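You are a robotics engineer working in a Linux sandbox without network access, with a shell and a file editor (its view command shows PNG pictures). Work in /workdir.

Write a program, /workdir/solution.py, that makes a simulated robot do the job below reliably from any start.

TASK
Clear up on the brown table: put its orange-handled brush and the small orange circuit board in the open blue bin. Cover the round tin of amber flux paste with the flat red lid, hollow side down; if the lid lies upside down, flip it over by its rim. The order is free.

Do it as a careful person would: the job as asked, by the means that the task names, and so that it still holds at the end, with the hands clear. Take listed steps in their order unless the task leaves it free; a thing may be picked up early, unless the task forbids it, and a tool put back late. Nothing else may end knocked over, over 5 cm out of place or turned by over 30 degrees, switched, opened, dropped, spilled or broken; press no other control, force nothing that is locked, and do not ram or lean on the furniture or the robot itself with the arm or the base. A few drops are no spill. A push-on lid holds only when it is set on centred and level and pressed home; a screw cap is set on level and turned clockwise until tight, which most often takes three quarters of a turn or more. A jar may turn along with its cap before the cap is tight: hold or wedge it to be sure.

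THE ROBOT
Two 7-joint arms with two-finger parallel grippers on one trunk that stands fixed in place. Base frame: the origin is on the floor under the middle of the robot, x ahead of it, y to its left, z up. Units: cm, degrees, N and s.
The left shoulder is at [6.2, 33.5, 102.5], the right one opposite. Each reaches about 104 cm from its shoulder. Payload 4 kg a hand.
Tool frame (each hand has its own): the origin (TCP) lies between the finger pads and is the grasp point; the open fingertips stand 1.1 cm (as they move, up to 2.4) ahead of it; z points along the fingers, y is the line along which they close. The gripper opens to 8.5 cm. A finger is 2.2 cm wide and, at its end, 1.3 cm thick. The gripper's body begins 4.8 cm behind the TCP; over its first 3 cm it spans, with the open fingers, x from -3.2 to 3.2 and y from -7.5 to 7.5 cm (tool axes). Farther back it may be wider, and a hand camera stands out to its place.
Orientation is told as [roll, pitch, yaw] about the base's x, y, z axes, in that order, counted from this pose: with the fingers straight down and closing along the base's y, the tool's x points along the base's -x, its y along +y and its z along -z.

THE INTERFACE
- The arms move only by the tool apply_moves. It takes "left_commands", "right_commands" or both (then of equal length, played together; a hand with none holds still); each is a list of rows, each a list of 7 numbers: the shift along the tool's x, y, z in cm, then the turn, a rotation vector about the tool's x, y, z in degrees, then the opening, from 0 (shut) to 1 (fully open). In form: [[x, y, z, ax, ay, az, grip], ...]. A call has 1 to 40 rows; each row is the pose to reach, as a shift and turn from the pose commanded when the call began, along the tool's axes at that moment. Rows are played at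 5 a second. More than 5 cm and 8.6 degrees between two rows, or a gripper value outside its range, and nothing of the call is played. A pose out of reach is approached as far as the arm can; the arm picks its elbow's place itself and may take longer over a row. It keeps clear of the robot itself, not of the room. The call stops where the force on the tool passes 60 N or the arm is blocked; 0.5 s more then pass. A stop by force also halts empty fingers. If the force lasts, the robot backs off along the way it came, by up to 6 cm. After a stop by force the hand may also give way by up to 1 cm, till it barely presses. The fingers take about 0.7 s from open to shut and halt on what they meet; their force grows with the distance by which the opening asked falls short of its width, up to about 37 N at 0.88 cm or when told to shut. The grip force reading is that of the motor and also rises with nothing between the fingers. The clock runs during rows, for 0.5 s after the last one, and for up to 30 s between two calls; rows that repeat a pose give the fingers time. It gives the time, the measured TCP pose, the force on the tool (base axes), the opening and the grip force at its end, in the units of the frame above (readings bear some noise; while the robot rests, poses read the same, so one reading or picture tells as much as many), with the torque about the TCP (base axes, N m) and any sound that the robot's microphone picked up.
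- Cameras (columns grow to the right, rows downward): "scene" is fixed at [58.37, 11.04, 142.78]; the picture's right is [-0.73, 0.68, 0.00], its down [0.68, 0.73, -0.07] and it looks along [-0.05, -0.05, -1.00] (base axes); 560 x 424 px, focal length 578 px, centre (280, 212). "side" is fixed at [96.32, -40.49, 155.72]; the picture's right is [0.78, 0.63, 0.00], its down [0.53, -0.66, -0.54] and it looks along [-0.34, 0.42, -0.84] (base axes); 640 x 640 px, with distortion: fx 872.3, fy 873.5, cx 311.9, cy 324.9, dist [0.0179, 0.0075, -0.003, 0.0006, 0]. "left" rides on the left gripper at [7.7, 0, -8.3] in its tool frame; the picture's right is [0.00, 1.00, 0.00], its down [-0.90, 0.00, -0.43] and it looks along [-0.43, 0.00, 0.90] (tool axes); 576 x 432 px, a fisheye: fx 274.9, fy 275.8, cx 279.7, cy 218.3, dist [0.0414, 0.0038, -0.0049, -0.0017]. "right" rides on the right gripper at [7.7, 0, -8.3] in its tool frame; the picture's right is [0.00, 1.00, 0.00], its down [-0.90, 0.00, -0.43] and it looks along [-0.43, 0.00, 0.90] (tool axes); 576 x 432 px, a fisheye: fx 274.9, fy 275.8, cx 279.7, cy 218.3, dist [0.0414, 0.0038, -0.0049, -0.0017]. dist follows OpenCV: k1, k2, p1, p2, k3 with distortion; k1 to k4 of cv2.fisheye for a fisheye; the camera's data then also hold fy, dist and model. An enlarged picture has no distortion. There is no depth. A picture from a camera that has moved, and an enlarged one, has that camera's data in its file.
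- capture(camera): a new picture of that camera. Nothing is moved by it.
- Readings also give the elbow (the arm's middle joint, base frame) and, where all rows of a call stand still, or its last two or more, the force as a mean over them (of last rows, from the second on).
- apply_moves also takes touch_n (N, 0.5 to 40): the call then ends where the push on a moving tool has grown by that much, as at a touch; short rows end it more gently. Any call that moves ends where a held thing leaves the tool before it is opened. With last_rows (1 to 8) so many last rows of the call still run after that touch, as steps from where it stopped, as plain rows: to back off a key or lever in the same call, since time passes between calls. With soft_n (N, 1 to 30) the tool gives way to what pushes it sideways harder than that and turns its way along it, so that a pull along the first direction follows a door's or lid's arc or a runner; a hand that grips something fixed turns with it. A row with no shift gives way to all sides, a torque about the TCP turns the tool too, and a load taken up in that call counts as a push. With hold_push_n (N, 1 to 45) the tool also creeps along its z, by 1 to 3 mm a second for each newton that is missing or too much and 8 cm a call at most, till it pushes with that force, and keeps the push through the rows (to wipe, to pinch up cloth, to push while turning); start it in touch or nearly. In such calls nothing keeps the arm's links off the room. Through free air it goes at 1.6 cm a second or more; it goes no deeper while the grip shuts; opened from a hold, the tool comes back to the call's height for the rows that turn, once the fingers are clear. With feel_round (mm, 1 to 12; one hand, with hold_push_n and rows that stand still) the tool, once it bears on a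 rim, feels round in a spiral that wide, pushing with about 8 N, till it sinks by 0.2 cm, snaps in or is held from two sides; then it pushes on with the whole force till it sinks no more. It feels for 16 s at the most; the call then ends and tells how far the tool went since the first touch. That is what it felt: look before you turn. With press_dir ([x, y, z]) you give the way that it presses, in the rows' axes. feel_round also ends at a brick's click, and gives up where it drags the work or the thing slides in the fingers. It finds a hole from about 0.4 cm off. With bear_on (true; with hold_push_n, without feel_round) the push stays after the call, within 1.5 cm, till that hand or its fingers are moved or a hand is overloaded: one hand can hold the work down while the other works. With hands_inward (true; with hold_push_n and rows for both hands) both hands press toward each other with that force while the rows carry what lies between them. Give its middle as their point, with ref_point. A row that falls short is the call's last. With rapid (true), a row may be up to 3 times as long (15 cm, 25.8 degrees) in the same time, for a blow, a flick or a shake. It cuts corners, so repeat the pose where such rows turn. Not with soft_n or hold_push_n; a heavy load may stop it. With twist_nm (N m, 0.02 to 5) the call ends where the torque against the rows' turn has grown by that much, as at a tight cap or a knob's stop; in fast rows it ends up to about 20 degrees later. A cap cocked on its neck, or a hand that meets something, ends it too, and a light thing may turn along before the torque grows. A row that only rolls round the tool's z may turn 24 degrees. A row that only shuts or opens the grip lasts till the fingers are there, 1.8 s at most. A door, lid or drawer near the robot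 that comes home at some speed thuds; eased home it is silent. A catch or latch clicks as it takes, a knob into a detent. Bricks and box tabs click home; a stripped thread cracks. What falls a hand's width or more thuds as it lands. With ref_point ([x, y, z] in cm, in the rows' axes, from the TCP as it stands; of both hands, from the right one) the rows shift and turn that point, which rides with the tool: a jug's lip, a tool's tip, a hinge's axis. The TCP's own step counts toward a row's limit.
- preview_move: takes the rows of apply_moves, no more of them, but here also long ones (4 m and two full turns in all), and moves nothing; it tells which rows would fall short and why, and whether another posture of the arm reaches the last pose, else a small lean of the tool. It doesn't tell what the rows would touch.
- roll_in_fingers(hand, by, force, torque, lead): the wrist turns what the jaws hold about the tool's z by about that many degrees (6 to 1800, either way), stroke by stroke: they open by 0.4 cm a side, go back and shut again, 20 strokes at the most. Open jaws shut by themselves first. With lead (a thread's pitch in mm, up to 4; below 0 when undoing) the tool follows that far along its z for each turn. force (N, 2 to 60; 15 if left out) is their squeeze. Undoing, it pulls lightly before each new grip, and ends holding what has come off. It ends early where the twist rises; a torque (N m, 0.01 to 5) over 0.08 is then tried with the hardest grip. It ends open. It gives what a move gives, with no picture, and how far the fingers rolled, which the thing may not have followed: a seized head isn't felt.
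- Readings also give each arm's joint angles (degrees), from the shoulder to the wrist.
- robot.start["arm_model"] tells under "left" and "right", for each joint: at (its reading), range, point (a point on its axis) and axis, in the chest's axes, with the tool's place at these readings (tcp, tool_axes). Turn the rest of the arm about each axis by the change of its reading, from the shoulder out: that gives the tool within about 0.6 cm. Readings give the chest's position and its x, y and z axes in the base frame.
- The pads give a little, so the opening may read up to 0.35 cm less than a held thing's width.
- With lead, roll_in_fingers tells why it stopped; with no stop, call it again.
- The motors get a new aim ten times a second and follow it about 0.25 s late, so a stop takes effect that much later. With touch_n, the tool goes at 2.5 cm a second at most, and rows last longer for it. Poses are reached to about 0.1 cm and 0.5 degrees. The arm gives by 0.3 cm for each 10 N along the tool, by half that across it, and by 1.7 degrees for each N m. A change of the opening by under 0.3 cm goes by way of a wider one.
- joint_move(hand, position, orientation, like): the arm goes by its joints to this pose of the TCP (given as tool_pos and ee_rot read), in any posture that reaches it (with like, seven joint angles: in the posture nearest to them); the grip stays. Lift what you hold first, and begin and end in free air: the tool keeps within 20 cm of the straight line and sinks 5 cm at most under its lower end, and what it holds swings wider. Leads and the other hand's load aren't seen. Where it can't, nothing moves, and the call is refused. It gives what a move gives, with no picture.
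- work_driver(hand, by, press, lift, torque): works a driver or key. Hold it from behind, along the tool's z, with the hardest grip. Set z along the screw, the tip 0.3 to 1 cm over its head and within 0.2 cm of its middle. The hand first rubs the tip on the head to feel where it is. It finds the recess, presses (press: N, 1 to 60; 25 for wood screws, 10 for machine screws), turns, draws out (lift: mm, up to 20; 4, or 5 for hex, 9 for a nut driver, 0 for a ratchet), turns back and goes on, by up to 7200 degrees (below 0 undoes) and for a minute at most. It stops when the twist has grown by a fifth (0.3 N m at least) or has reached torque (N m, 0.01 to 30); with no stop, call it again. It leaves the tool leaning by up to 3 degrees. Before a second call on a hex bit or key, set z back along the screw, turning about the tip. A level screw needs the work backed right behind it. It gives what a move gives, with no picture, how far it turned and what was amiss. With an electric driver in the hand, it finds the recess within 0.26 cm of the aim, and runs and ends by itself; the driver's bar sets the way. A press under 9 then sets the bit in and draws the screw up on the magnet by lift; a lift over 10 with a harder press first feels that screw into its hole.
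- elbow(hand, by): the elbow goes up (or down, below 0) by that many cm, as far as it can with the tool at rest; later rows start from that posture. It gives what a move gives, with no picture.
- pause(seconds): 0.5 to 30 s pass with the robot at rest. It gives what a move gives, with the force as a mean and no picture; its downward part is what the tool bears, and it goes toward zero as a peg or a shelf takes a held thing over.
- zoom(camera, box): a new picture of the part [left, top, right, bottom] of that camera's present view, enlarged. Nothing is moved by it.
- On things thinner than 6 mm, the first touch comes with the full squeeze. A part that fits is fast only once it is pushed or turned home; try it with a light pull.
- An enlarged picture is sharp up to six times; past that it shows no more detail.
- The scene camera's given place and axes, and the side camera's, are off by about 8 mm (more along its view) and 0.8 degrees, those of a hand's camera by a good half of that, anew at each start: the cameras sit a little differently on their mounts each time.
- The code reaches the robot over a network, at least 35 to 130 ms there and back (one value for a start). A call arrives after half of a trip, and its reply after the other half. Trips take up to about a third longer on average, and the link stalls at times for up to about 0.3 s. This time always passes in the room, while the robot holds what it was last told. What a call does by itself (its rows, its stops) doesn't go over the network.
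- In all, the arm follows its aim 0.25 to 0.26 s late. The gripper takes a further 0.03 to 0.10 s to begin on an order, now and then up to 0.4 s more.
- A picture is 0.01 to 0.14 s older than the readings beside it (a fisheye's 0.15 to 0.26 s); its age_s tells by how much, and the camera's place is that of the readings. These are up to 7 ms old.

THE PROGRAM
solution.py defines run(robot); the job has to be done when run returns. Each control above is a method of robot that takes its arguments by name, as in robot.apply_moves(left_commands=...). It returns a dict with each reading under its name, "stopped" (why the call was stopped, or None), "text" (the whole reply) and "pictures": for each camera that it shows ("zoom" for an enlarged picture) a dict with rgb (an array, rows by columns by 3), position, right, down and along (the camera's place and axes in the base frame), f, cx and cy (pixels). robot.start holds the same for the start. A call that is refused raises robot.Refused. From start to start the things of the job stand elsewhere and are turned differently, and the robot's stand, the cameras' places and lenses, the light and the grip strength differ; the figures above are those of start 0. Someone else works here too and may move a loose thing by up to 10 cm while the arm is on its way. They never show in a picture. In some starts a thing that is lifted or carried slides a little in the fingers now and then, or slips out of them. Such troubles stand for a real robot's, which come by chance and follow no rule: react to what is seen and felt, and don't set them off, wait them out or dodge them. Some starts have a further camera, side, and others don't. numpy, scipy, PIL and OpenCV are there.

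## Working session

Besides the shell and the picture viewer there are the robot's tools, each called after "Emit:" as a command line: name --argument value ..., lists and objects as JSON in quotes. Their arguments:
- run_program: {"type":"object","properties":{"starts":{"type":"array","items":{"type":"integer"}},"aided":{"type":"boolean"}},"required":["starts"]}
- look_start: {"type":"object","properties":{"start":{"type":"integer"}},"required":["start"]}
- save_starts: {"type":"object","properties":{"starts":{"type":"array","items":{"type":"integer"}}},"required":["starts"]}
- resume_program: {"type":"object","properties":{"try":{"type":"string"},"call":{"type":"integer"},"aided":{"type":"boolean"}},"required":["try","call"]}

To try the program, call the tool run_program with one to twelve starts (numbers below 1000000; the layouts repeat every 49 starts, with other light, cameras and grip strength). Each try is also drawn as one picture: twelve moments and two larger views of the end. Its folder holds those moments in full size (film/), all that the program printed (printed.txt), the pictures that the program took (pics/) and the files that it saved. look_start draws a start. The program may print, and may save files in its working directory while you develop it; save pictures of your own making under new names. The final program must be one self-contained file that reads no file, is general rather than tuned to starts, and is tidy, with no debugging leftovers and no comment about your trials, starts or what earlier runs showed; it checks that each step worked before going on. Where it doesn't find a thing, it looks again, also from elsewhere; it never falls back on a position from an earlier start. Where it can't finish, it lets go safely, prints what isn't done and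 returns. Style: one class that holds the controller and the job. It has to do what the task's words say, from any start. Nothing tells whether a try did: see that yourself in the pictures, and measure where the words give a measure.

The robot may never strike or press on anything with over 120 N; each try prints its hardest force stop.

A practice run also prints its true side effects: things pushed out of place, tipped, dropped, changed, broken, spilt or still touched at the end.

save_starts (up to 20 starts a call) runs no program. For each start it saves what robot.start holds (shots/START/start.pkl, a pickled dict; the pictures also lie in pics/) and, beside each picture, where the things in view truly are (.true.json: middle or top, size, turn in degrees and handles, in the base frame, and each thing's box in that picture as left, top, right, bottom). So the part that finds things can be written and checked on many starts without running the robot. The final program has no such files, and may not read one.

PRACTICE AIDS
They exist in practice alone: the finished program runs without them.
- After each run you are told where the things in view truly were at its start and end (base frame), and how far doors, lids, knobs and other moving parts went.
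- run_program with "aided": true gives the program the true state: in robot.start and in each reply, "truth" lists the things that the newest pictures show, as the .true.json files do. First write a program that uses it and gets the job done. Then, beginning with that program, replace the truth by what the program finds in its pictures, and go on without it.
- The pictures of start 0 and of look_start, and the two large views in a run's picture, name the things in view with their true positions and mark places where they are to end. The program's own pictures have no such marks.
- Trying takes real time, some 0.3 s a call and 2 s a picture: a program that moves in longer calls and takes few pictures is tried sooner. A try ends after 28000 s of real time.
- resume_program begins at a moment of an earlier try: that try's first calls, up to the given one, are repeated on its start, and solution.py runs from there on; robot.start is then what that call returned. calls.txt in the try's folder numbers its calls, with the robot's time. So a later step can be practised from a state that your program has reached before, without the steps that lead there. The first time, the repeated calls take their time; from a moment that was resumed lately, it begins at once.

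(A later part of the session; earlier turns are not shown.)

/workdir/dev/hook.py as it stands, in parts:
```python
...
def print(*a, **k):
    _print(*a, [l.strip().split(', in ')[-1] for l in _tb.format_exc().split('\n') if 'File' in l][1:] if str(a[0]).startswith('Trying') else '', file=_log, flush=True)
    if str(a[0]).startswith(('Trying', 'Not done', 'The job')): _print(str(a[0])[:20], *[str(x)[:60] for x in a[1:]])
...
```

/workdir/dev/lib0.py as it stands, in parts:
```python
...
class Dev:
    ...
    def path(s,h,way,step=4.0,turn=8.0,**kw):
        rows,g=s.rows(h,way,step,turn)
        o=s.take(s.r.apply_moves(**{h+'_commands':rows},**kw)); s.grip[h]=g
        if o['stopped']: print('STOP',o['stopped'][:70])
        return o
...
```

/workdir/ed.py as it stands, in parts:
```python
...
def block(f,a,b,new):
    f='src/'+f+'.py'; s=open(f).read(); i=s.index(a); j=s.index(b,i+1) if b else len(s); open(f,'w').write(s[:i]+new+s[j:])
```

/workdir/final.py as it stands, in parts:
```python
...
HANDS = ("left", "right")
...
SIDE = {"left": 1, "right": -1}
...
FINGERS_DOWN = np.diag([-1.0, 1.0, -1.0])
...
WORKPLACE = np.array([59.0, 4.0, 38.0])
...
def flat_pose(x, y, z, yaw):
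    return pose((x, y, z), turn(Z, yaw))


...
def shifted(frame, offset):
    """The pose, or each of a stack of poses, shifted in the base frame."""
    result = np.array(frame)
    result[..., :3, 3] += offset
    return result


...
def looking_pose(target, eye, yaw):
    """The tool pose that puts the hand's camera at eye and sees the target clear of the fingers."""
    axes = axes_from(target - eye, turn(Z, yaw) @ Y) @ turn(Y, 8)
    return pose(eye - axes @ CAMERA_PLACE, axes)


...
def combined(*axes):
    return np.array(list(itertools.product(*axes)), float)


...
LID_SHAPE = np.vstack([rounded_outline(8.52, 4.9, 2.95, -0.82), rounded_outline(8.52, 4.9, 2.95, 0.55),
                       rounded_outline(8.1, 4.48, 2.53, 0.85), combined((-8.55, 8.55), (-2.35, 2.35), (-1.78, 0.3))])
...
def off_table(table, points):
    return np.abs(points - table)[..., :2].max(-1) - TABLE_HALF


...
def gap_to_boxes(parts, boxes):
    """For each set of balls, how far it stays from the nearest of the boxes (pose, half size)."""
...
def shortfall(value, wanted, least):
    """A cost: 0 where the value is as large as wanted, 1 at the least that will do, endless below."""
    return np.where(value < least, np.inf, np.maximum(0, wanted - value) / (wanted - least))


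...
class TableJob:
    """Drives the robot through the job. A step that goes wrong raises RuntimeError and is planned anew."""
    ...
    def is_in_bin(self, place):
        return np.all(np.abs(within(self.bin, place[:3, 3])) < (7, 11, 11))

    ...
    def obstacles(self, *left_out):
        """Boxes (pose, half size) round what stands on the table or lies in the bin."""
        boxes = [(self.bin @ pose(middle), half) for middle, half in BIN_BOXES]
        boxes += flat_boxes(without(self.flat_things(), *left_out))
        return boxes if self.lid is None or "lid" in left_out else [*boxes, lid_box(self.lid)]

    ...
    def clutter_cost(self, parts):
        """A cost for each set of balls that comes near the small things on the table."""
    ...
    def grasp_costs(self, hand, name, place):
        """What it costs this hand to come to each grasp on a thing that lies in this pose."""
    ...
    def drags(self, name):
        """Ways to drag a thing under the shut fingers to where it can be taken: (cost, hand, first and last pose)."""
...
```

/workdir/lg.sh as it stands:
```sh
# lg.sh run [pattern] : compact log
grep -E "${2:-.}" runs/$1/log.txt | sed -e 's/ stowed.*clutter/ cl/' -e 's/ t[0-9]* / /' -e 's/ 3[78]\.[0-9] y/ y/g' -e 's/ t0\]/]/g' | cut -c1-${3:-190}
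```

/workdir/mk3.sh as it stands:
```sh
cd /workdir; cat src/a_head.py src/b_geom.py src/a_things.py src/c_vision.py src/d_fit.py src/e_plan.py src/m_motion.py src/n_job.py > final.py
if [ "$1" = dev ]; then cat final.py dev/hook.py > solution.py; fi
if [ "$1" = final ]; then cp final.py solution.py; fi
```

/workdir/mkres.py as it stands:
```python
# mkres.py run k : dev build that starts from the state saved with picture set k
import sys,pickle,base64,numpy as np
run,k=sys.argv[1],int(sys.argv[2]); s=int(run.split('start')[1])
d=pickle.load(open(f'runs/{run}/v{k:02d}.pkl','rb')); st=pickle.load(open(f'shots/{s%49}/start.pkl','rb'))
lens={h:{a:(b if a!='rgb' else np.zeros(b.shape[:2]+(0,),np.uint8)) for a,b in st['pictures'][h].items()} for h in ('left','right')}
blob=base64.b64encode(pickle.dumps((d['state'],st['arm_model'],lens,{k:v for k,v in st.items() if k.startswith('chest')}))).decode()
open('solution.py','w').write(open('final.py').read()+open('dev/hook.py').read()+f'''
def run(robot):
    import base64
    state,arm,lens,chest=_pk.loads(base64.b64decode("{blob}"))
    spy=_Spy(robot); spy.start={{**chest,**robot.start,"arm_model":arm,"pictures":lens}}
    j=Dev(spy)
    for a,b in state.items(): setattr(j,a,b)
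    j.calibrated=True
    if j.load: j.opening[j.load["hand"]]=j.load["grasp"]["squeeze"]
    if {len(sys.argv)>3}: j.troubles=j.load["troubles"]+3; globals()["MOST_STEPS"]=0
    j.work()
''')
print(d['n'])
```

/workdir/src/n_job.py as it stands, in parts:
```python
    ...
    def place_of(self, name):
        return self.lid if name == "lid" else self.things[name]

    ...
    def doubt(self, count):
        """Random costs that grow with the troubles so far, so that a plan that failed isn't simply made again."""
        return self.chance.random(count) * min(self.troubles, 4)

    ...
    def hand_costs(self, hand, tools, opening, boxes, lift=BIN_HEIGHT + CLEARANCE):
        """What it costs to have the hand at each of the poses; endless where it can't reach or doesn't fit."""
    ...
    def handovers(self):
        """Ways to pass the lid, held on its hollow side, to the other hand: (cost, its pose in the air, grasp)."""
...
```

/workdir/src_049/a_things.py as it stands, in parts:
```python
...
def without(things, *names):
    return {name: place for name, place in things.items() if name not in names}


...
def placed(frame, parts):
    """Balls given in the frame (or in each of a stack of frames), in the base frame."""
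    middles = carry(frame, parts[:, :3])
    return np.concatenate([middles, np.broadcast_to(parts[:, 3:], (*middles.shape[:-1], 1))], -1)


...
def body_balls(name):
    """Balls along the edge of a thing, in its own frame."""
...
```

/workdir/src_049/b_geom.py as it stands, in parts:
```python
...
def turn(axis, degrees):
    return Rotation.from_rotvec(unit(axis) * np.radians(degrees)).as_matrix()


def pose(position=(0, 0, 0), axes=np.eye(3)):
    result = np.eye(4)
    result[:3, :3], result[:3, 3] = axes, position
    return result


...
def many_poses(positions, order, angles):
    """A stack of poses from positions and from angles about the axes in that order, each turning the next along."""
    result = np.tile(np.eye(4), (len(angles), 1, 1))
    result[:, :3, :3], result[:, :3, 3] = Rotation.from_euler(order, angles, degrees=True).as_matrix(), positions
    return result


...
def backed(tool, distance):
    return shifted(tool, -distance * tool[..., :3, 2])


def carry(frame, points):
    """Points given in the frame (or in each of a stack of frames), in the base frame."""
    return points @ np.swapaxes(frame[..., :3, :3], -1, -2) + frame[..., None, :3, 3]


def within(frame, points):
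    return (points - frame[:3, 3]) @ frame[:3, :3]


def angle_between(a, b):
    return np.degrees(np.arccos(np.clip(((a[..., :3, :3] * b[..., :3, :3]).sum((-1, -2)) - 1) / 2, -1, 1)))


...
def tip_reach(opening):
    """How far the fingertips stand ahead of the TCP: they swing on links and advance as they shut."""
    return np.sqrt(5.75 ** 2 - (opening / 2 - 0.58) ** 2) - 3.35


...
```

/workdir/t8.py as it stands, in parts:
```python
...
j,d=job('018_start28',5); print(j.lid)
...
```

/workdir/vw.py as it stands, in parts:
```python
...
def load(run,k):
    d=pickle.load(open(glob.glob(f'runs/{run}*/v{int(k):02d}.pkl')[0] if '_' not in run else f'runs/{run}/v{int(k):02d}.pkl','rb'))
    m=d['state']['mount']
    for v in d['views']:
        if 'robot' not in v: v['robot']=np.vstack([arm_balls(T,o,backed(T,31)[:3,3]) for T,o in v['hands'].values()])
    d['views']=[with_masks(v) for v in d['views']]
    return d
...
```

```bash
cd /workdir && nproc && cat > t44.py <<'E'
# how often a thing that lies anywhere on the table can be taken, directly or after drags
from vw import *
import time, multiprocessing as mp
runs=[r for r in sorted(glob.glob('runs/04[5-9]_start*')) if glob.glob(r+'/v*.pkl')]
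states=[]
for r in runs:
    s=pickle.load(open(sorted(glob.glob(r+'/v*.pkl'))[-1],'rb'))['state']
    if s['lid'] is not None and s['covered_tin'] is not None and not s['things']: states.append((r,s))
def job(i):
    r,s=states[i%len(states)]; n=int(r.split('start')[1].split('_')[0])
    class R: start=pickle.load(open(f'shots/{n%49}/start.pkl','rb')); Refused=Exception
    j=TableJob(R)
    for a,b in s.items(): setattr(j,a,b)
    j.troubles=1
    j.aim={h:looking_pose(WORKPLACE, WORKPLACE + np.multiply((-17, 29, 46), [1, SIDE[h], 1]), 10 * SIDE[h]) for h in HANDS}
    g=np.random.default_rng(i); name=('board','brush')[i%3==0]
    j.stowed=without(j.stowed,name)
    for _ in range(5000):
        P=flat_pose(*(j.table+np.append(g.uniform(-17,17,2),0)),g.uniform(0,360))
        parts=placed(P,body_balls(name)); gap=gap_to_boxes(parts,j.obstacles(name))
        if -0.1<gap<2.5 and off_table(j.table,P[:3,3])<-2.5 and not j.is_in_bin(P) and j.clutter_cost(parts)<0.9: break
    j.things={name:P}
    return j,name,r
def can(j,name): return min(j.grasp_costs(h,name,j.things[name]).min() for h in HANDS)
def one(i):
    j,name,r=job(i); path=[j.things[name][:2,3].round(1).tolist()]; tm=0
    for k in range(6):
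        c=can(j,name)
        if np.isfinite(c): return i,name,k,round(c,1),path,tm
        t=time.process_time(); d=j.drags(name); tm=max(tm,time.process_time()-t); j.troubles+=1
        if d:
            way=d[0][2] if isinstance(d[0][2],(list,np.ndarray)) and np.ndim(d[0][2])==3 else d[0][2:4]
            j.things={name:shifted(j.things[name],way[-1][:3,3]-way[0][:3,3])}; path.append(j.things[name][:2,3].round(1).tolist())
    return i,name,-1,0,path,tm
if __name__=='__main__':
    print(len(states))
    with mp.Pool(int(os.environ.get('P',4))) as p: res=p.map(one,range(int(sys.argv[1])),4)
    from collections import Counter
    for n in ('board','brush'): print(n,sorted(Counter(r[2] for r in res if r[1]==n).items()))
    print('slowest',max(r[5] for r in res))
    for r in [r for r in res if r[2]<0][:int(os.environ.get('S',25))]: print(r[0],r[1],r[4])
E
time OMP_NUM_THREADS=1 OPENBLAS_NUM_THREADS=1 python3 t44.py 300; sed -n 1,114p src/a_things.py
```

```text
2
18
board [(-1, 3), (0, 175), (1, 18), (2, 4)]
brush [(-1, 5), (0, 89), (1, 6)]
slowest 0.49469884299999833
12 brush [[74.5, 8.8]]
30 brush [[76.1, 5.7]]
90 brush [[74.8, -3.9]]
119 board [[72.0, -8.4]]
132 brush [[65.5, -3.9]]
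145 board [[72.5, 8.5], [71.0, 5.5], [72.5, 8.5], [71.0, 5.5], [72.5, 8.5], [72.5, 11.5], [72.5, 8.5]]
217 board [[38.9, 19.3]]
264 brush [[75.5, 5.8]]
# ---------------------------------------------------------------- shapes

def combined(*axes):
    return np.array(list(itertools.product(*axes)), float)


def without(things, *names):
    return {name: place for name, place in things.items() if name not in names}


def balls(radius, xs, ys, zs):
    return combined(xs, ys, zs, [radius])


def as_balls(points, radius=0.0):
    return np.column_stack([points, np.full(len(points), radius)])


def placed(frame, parts):
    """Balls given in the frame (or in each of a stack of frames), in the base frame."""
    middles = carry(frame, parts[:, :3])
    return np.concatenate([middles, np.broadcast_to(parts[:, 3:], (*middles.shape[:-1], 1))], -1)


def rounded_outline(half_x, half_y, radius, z):
    angles = np.radians(np.linspace(0, 90, 7))
    corner = np.column_stack([half_x - radius + radius * np.cos(angles), half_y - radius + radius * np.sin(angles),
                              np.full(len(angles), z)])
    return np.vstack([corner * [*signs, 1] for signs in combined((1, -1), (1, -1))])


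def finger_balls(opening):
    """Balls (x, y, z, radius) that make up the ends of the fingers, in the tool frame."""
    tip, half, sides = tip_reach(opening), opening / 2, np.array([[-1], [1]])
    return np.vstack([balls(0.4, (-0.7, 0.7), (sides * (half + np.array([0.4, 0.9]))).flat, (tip - 0.4,)),
                      balls(0.65, (-0.5, 0.5), sides[:, 0] * (half + 0.65), tip - np.array([1.2, 2.1, 3.0]))])


def hand_balls(opening):
    """Balls that make up the fingers, their knuckles, the gripper's body, its camera and the wrist."""
    knuckle = np.array([opening / 2 + 2.5, tip_reach(opening) - 5.2])
    links = [(*knuckle, 1.0), (*(knuckle - (1.4, -0.8)), 1.1), (*(knuckle + (1.3, -7.8)) / 2, 1.6)]
    return np.vstack([
        finger_balls(opening),
        [(x, side * y, z, radius) for y, z, radius in links for side in (-1, 1) for x in (-0.55, 0.55)],
        balls(3.8, (0,), (0,), (-8.6, -11.5)),
        balls(4.6, (0,), (0,), np.arange(-15, -36, -4.0)),
        balls(2.0, (-3.8, 5.5, 8.4), (-1, 1), (-9.8,)),
        balls(2.4, (5.8,), (-2.6, 0, 2.6), (-15.2,))])


def arm_balls(tool, opening, elbow):
    """Balls on all of an arm that may hide something from a camera, in the base frame."""
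    links = np.vstack([balls(1.0, (0,), (-6.7, 6.7), np.arange(-9, -3.5)), balls(1.0, (0,), (-5, 5), (-8.6,))])
    forearm = np.linspace(backed(tool, WRIST_BEHIND_TCP)[:3, 3], elbow, 8)
    return np.vstack([placed(tool, np.vstack([hand_balls(opening), links])), as_balls(forearm, 5.5)])


# The lid's frame lies in the middle of its body: x along it, z out of its top. Its top has a raised ring round a
# sunk panel; its hollow side has a thin skirt, and at each end a tab on which it stands.
LID_HALF = np.array([8.5, 4.9, 0.85])
RING_WIDTH, TOP_PANEL, HOLLOW_PANEL, TAB_END = 1.25, 0.48, 0.18, -1.85
LID_SHAPE = np.vstack([rounded_outline(8.52, 4.9, 2.95, -0.82), rounded_outline(8.52, 4.9, 2.95, 0.55),
                       rounded_outline(8.1, 4.48, 2.53, 0.85), combined((-8.55, 8.55), (-2.35, 2.35), (-1.78, 0.3))])
LID_UNDERSIDE = np.vstack([rounded_outline(8.4, 4.8, 2.85, -0.82),
                           combined(np.arange(-5.5, 5.6, 0.5), (-4.8, 4.8), (-0.82,)),
                           combined((-8.5, 8.5), np.linspace(-2.3, 2.3, 9), (TAB_END, -0.82)),
                           combined(np.arange(-7, 7.1, 0.5), np.arange(-3.5, 3.6, 0.5), (HOLLOW_PANEL,))])

# The bin's frame lies in the middle of its foot, with the low wall toward -y. Boxes are (middle, half size).
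BIN_SHAPE = np.vstack([combined((-7.37, 7.37), (-11.62, 11.62), (12.3,)), combined((-6.9, 6.9), (-10.9, 10.9), (0,))])
BIN_HEIGHT, BIN_FLOOR = 12.5, 0.4
BIN_BOXES = np.array([[(side * 7.15, 0, 6.25), (0.35, 11.75, 6.25)] for side in (-1, 1)]
                     + [[(side * 6.8, -11.4, 6.25), (0.7, 0.35, 6.25)] for side in (-1, 1)]
                     + [[(0, 11.3, 6.25), (7.5, 0.45, 6.25)], [(0, 10.7, 11), (7.5, 0.9, 0.9)],
                        [(0, -11.2, 3.4), (7.5, 0.55, 3.4)], [(0, 0, 0), (7, 11, BIN_FLOOR)]])
BIN_EDGES = np.array([(-7.3, -11.5, 12.4), (-7.3, 11.5, 12.4), (7.3, 11.5, 12.4), (7.3, -11.5, 12.4),
                      (6.5, -11.2, 12.4), (6.5, -11.2, 6.6), (-6.5, -11.2, 6.6), (-6.5, -11.2, 12.4)])

# Flat things have their frame on the table under their middle, x along them (the brush: toward its bristles).
TABLE_HALF = 20.85
HALF_SIZE = {"board": (5.1, 3.15, 0.7), "brush": (7.85, 1.7, 0.55), "tin": (3.0, 3.0, 0.8)}
FLAT_BOXES = {"board": [(0, 0, HALF_SIZE["board"])], "brush": [(-3.5, 0, (4.35, 1, 0.55)), (4.35, 0, (3.5, 1.7, 0.55))],
              "tin": [(0, yaw, (3, 1.25, 0.8)) for yaw in (0, 45, 90, 135)]}       # x of the middle, yaw, half size
FACE_HEIGHT = {"board": 0.3, "brush": 0.8, "tin": 1.5}
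HANDLE_PROFILE = ((-7.85, -7.6, -7.0, -5.0, -1.0, 0.4, 1.6, 2.6), (0.1, 0.6, 0.95, 0.9, 0.6, 0.75, 1.6, 1.65))


def body_balls(name):
    """Balls along the edge of a thing, in its own frame."""
    if name == "lid":
        rim = np.vstack([rounded_outline(7.7, 4.1, 2.1, 0)[::2], combined(np.arange(-4.2, 5, 1.4), (-4.1, 4.1), (0,))])
        return np.vstack([as_balls(rim, 0.85),
                          balls(0.3, (-8.5, 8.5), np.linspace(-2.3, 2.3, 7), (TAB_END + 0.3, -0.5))])
    x, y, z = HALF_SIZE[name]
    return balls(z, np.linspace(z - x, x - z, 9), (z - y, 0, y - z), (z,))


def flat_boxes(things):
    """Boxes (pose, half size) round flat things in these poses."""
    return [(place @ flat_pose(x, 0, half[2], yaw), np.array(half))
            for name, place in things.items() for x, yaw, half in FLAT_BOXES[name]]


def face_of(name, points):
    """Which points in its own frame lie on the orange face of a flat thing."""
    x, y = points[..., 0], points[..., 1]
    if name == "tin":
        return np.hypot(x, y) < 2.8
    if name == "board":
        return (np.abs(x) < HALF_SIZE[name][0]) & (np.abs(y) < HALF_SIZE[name][1])
    return np.abs(y) < np.interp(x, *HANDLE_PROFILE, left=0, right=0)


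real	1m53.191s
user	3m21.438s
sys	0m1.140s
```

```bash
cd /workdir && cat ed.py; grep -n "def shifted" -A8 src/b_geom.py; python3 - <<'E'
from ed import *
block('n_job','    def shifts_in_bin(self):','    def handovers(self):','''    def taking_costs(self, name, shifts):
        """What it costs to take up a thing after each of these shifts."""
        return [min(self.grasp_costs(hand, name, shifted(self.place_of(name), shift)).min() for hand in HANDS)
                for shift in shifts]

    def shifts_in_bin(self):
        """Shifts that bring the lid up to the walls of the bin that it lies in, and what each costs."""
        outline = within(self.bin, carry(self.lid, LID_SHAPE))[:, :2]
        room = np.array([(-6.7, -10.5) - outline.min(0), (0, 0), (6.7, 10.5) - outline.max(0)])
        shifts = combined(*room.T, (0,)) @ self.bin[:3, :3].T
        shifts = shifts[np.linalg.norm(shifts, axis=1) > 0.6]
        return shifts, np.minimum(self.taking_costs("lid", shifts), 30 - np.linalg.norm(shifts, axis=1))

    def shifts_on_table(self, name):
        """Shifts that bring a flat thing to where it can be taken, or at least toward the open, and what each costs."""
        place, boxes = self.things[name], self.obstacles(name)
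        shifts = np.array([length * turn(Z, yaw) @ X for length in np.arange(3, 19, 1.5) for yaw in range(0, 360, 10)])
        lengths = np.linalg.norm(shifts, axis=1)
        stages = np.array([[shifted(place, shift * u) for shift in shifts] for u in np.linspace(0.1, 1, 10)])
        parts = placed(stages, body_balls(name))
        gaps = gap_to_boxes(parts, boxes)
        costs = (lengths / 3 + lengths * 4 * np.maximum(0, 0.5 - gaps).mean(0) + shortfall(gaps.min(0), -0.5, -0.9)
                 + 8 * shortfall(gaps[-1], 5, 0) + 20 * self.clutter_cost(parts).max(0)
                 + 4 * shortfall(-off_table(self.table, stages[-1, :, :3, 3]), 9, 3.5))
        best = np.argsort(costs)[:min(40, np.isfinite(costs).sum())]
        detour = 25 + np.linalg.norm(stages[-1, best, :3, 3] - self.table, axis=1)
        return shifts[best], costs[best] + np.minimum(self.taking_costs(name, shifts[best]), detour)

    def drags(self, name):
        """Ways to drag a thing under the shut fingers to where it can be taken: (cost, hand, first and last pose)."""
        place, boxes = self.place_of(name), self.obstacles(name)
        shifts, costs = self.shifts_in_bin() if name == "lid" else self.shifts_on_table(name)
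        costs = costs + self.doubt(len(shifts))
        spots = combined((-2, 0, 2), range(0, 360, 30), (5, 18, 30, 40), range(0, 360, 45))
        tips = many_poses(carry(place, np.outer(spots[:, 0], X)), "ZYZ", spots[:, 1:]) @ pose(axes=FINGERS_DOWN)
        tools = shifted(backed(tips, tip_reach(0)), np.outer(1 + 1.7 * np.sin(np.radians(spots[:, 2])), Z))
        plans = []
        for hand in HANDS:
            landing = (np.abs(spots[:, 0]) / 2 + spots[:, 2] / 10 + angle_between(tools, self.aim[hand]) / 70
                       + self.hand_costs(hand, tools, 0, boxes) + self.doubt(len(tools)))
            firsts, landing = tools[np.isfinite(landing)], landing[np.isfinite(landing)]
            for i in np.argsort(costs)[:12 if len(firsts) else 0]:
                totals = costs[i] + landing + np.max([self.hand_costs(hand, shifted(firsts, u * shifts[i]), 0, boxes)
                                                      for u in (0.35, 0.7, 1)], axis=0)
                best = totals.argmin()
                plans.append((totals[best], hand, firsts[best], shifted(firsts[best], shifts[i])))
        return sorted((plan for plan in plans if np.isfinite(plan[0])), key=lambda plan: plan[0])[:6]

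''')
E
sed -n '/def taking_costs/,/def handovers/p' src/n_job.py | tail -5;  time OMP_NUM_THREADS=1 OPENBLAS_NUM_THREADS=1 P=2 python3 t44.py 300; python3 t43.py
```

```text
def sub(f,a,b,n=1):
    f='src/'+f+'.py'; s=open(f).read(); assert a in s,(f,a); open(f,'w').write(s.replace(a,b,n))
def block(f,a,b,new):
    f='src/'+f+'.py'; s=open(f).read(); i=s.index(a); j=s.index(b,i+1) if b else len(s); open(f,'w').write(s[:i]+new+s[j:])
41:def shifted(frame, offset):
42-    """The pose, or each of a stack of poses, shifted in the base frame."""
43-    result = np.array(frame)
44-    result[..., :3, 3] += offset
45-    return result
46-
47-
48-def backed(tool, distance):
49-    return shifted(tool, -distance * tool[..., :3, 2])
                best = totals.argmin()
                plans.append((totals[best], hand, firsts[best], shifted(firsts[best], shifts[i])))
        return sorted((plan for plan in plans if np.isfinite(plan[0])), key=lambda plan: plan[0])[:6]

    def handovers(self):
18
board [(-1, 1), (0, 175), (1, 24)]
brush [(0, 89), (1, 10), (2, 1)]
slowest 4.161230951999997
145 board [[72.5, 8.5], [73.0, 5.5], [70.2, 6.5], [72.1, 4.2], [70.2, 6.5], [73.0, 5.5], [70.1, 5.0]]
board [61.65 -4.25 38.08] 12.0 0.76671743 table [55.75 -0.75 38.08] clutter (88, 3)
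[((np.float64(-5.6381557247154515), np.float64(-2.052120859954012)), np.float64(20.1)), ((np.float64(-4.228616793536588), np.float64(-1.5390906449655088)), np.float64(22.0)), ((np.float64(-7.047694655894314), np.float64(-2.565151074942515)), np.float64(23.6)), ((np.float64(-6.49519052838329), np.float64(-3.7500000000000018)), np.float64(25.3)), ((np.float64(-5.196152422706632), np.float64(-3.0000000000000013)), np.float64(27.5)), ((np.float64(-14.095389311788628), np.float64(-5.13030214988503)), np.float64(35.2)), ((np.float64(-15.504928242967491), np.float64(-5.643332364873533)), np.float64(35.3)), ((np.float64(-12.685850380609764), np.float64(-4.617271934896527)), np.float64(37.1))]
32 [(np.float64(23.2), 'right', array([-5.64, -2.05])), (np.float64(24.9), 'right', array([-4.23, -1.54])), (np.float64(26.9), 'right', array([-7.05, -2.57])), (np.float64(27.0), 'left', array([-5.64, -2.05])), (np.float64(28.5), 'right', array([-6.5 , -3.75])), (np.float64(28.7), 'left', array([-4.23, -1.54]))] 0
board [67.95 -2.55 38.08] 13.000000000000002 0.7836764 table [55.75 -0.75 38.08] clutter (88, 3)
[((np.float64(-12.685850380609764), np.float64(-4.617271934896527)), np.float64(40.2)), ((np.float64(-11.276311449430903), np.float64(-4.104241719908024)), np.float64(41.4)), ((np.float64(-2.8190778623577257), np.float64(-1.026060429977006)), np.float64(45.5)), ((np.float64(-2.9544232590366244), np.float64(-0.5209445330007914)), np.float64(45.8)), ((np.float64(-4.228616793536588), np.float64(-1.5390906449655088)), np.float64(47.8)), ((np.float64(2.9544232590366244), np.float64(0.520944533000791)), np.float64(50.1)), ((np.float64(3.0), np.float64(0.0)), np.float64(50.3)), ((np.float64(2.819077862357725), np.float64(1.026060429977006)), np.float64(50.8))]
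17 [(np.float64(42.9), 'right', array([-12.69,  -4.62])), (np.float64(45.0), 'right', array([-11.28,  -4.1 ])), (np.float64(48.2), 'right', array([-2.82, -1.03])), (np.float64(49.2), 'right', array([-2.95, -0.52])), (np.float64(49.9), 'left', array([-12.69,  -4.62])), (np.float64(51.5), 'right', array([-4.23, -1.54]))] 0
board [71.15 -2.25 38.08] 10.999999999999998 0.75984776 table [55.75 -0.75 38.08] clutter (88, 3)
[((np.float64(-4.431634888554937), np.float64(-0.7814167995011871)), np.float64(45.0)), ((np.float64(-5.908846518073249), np.float64(-1.0418890660015827)), np.float64(45.6)), ((np.float64(-2.9544232590366244), np.float64(-0.5209445330007914)), np.float64(46.0)), ((np.float64(-3.0), np.float64(3.6739403974420594e-16)), np.float64(47.5)), ((np.float64(-2.8190778623577257), np.float64(-1.026060429977006)), np.float64(47.5)), ((np.float64(-7.3860581475915605), np.float64(-1.3023613325019785)), np.float64(47.8))]
6 [(np.float64(48.9), 'right', array([-4.43, -0.78])), (np.float64(49.8), 'right', array([-2.95, -0.52])), (np.float64(50.1), 'right', array([-5.91, -1.04])), (np.float64(50.7), 'right', array([-2.82, -1.03])), (np.float64(51.1), 'right', array([-3.,  0.])), (np.float64(52.3), 'right', array([-7.39, -1.3 ]))] 0
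real	2m45.565s
user	4m36.881s
sys	0m1.143s
```

```bash
cd /workdir && sh mk3.sh x && python3 mkres.py 052_start419 20 && python3 - <<'E'
s=open('solution.py').read()
s=s.replace("    j.calibrated=True\n","    j.calibrated=True; j.stowed=without(j.stowed,'board'); j.released={'board':None}; j.troubles=1; j.load=None; j.things={}\n")
open('solution.py','w').write(s)
E
```

```text
139
```

Emit:
resume_program --try "051_start419" --call 128

```text
start 419: the program ran to its end; ended at 353 s after 66 calls; force stops 0; side effects: none; picture: runs/053_start419/film.png
truly, at the start (base frame, cm): flat brush middle [49.1, -7.3, 38.5], turned 16.0 degrees; parts bin middle [64.7, 8.6, 44.2], turned 108.0 degrees; audio board middle [55.1, -12.5, 38.7], turned -89.0 degrees; lid middle [59.2, 7.6, 51.8], turned -90.0 degrees; tin of flux paste middle [67.5, -16.3, 38.8], turned 12.0 degrees; piece of sleeving middle [44.7, -15.4, 38.3]; brass lug middle [49.5, -11.2, 38.1], turned -89.0 degrees; screw middle [42.2, -7.3, 38.3], turned -170.0 degrees
truly, at the end (base frame, cm): flat brush middle [64.5, 8.7, 38.9], turned 18.0 degrees; parts bin middle [64.7, 8.6, 44.2], turned 108.0 degrees; audio board middle [64.7, 8.6, 40.1], turned 18.0 degrees; lid middle [67.5, -16.4, 39.6], turned -90.0 degrees; tin of flux paste middle [67.5, -16.3, 38.8], turned 12.0 degrees; piece of sleeving middle [44.7, -15.4, 38.3]; brass lug middle [49.2, -11.2, 38.1], turned -89.0 degrees; screw middle [42.2, -7.3, 38.3], turned -170.0 degrees
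truly, parts that move: fan rotor turns from 0 (shut) to 360 (open) degrees: -0 at the start, -0 to -0 on the way, -0 at the end; fan head turns from 0 (shut) to 25 (open) degrees: -0 at the start, -0 to -0 on the way, -0 at the end
The job is done.
```

Emit:
resume_program --try "051_start419" --call 164

```text
start 419: the program ran to its end; ended at 509 s after 110 calls; force stops 0; side effects: none; picture: runs/054_start419/film.png
truly, at the start (base frame, cm): flat brush middle [49.1, -7.3, 38.5], turned 16.0 degrees; parts bin middle [64.7, 8.6, 44.2], turned 108.0 degrees; audio board middle [55.1, -12.5, 38.7], turned -89.0 degrees; lid middle [59.2, 7.6, 51.8], turned -90.0 degrees; tin of flux paste middle [67.5, -16.3, 38.8], turned 12.0 degrees; piece of sleeving middle [44.7, -15.4, 38.3]; brass lug middle [49.5, -11.2, 38.1], turned -89.0 degrees; screw middle [42.2, -7.3, 38.3], turned -170.0 degrees
truly, at the end (base frame, cm): flat brush middle [64.5, 8.7, 38.9], turned 18.0 degrees; parts bin middle [64.7, 8.6, 44.2], turned 108.0 degrees; audio board middle [63.9, 9.3, 40.1], turned -110.0 degrees; lid middle [67.5, -16.4, 39.6], turned -90.0 degrees; piece of sleeving middle [44.7, -15.4, 38.3]; brass lug middle [49.2, -11.2, 38.1], turned -89.0 degrees; screw middle [42.2, -7.3, 38.3], turned -170.0 degrees
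truly, parts that move: fan rotor turns from 0 (shut) to 360 (open) degrees: -0 at the start, -0 to -0 on the way, -0 at the end; fan head turns from 0 (shut) to 25 (open) degrees: -0 at the start, -0 to -0 on the way, -0 at the end
Trying again: the board has left the fingers
Trying again: the board has left the fingers
The job is done.
```

```bash
cd /workdir && sh lg.sh 053_start419 'drag|fetch|Try|survey' 200; echo; sh lg.sh 054_start419 'drag|fetch|Try|survey|felt|snd' 200; cat sm.sh; sh mk3.sh dev
```

```text
#7 survey v2 bin[64.7 8.6 y108] lid[67.5 -16.2 39.7 y89 t4] board[60.4 -4.1 y12] cl 107 
#7 drag board ['22.2 r [60.4 -4.9 41.9 y180 t162] to [-5.2 -3. ]', '22.2 r [60.4 -4.9 41.9 y180 t162] to [-3.9  -2.25]'] 
#15   dragged False [ 0.57  0.5  -0.04] [3.0, 1.3, 8.7] 
#25 survey v4 bi li board[55.0 -7.0 y12] cl 104 
#25 fetch board ['12.7 l T', '12.9 r T', '13.0 l T'] 
#64 survey v9 bi li cl 113 

#7 survey v2 bin[64.7 8.6 y108] lid[67.5 -16.2 39.7 y89 t5] board[69.6 -2.5 y13] cl 110 
#7 drag board ['49.3 r [69.3 -3.2 41.9 y-166 t162] to [-2.95 -0.52]', '49.8 r [69.3 -3.2 41.9 y-166 t162] to [-3.  0.]'] 
#15   dragged False [ 0.87  0.42 -0.15] [1.0, -0.1, 8.7] 
#25 survey v4 bi li board[67.2 -2.9 y14] cl 109 
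#25 drag board ['42.7 r [64.8 -4.0 41.9 y-166 t162] to [-11.28  -4.1 ]', '48.2 r [66.6 -3.9 42.0 y-169 t150] to [-2.95 -0.52]'] 
#33   dragged False [0.84 0.55 0.01] [2.5, 1.2, 10.8] 
#43 survey v6 bi li board[55.8 -6.7 y12] cl 110 
#43 fetch board ['14.1 l T', '15.2 r T', '15.3 l T'] 
#58   felt [ 0.06  0.01 -0.29] w 6.27 
Trying again: the board has left the fingers ['begin_next', 'fetch', 'fetch', 'lift_out', 'must_move', 'must_move', 'move', 'play', 'play', 'lose_load']
#72 survey v10 bi li bo cl 107 
#72 fetch board ['13.1 r T', '13.3 l T', '14.4 l T'] 
#88   felt [ 0.05  0.01 -0.1 ] w 6.29 
Trying again: the board has left the fingers ['deliver', 'lower', 'lower', 'move', 'play', 'play', 'lose_load']
#108 survey v15 bi li cl 111 
# sm.sh RUNPREFIX : one line a run
for f in runs/$1*/log.txt; do awk -v f=$f 'BEGIN{s=substr(f,15); sub(/\/.*/,"",s)} /^#.* fetch/{s=s" "$4} /^#.* hand_over/{s=s" HO"; h=1} h==1&&/felt/{w=$NF; h=2} h==2&&/load v/{s=s"(w"w" "$9"d)"; h=0} /^#.* drag /{s=s" DRAG"} /^Trying/{s=s" !"} /snd/{s=s" SND"} /^#.* lower lid/{s=s" L"} /Not done/{s=s" NOTDONE"} END{print s}' $f; done
```

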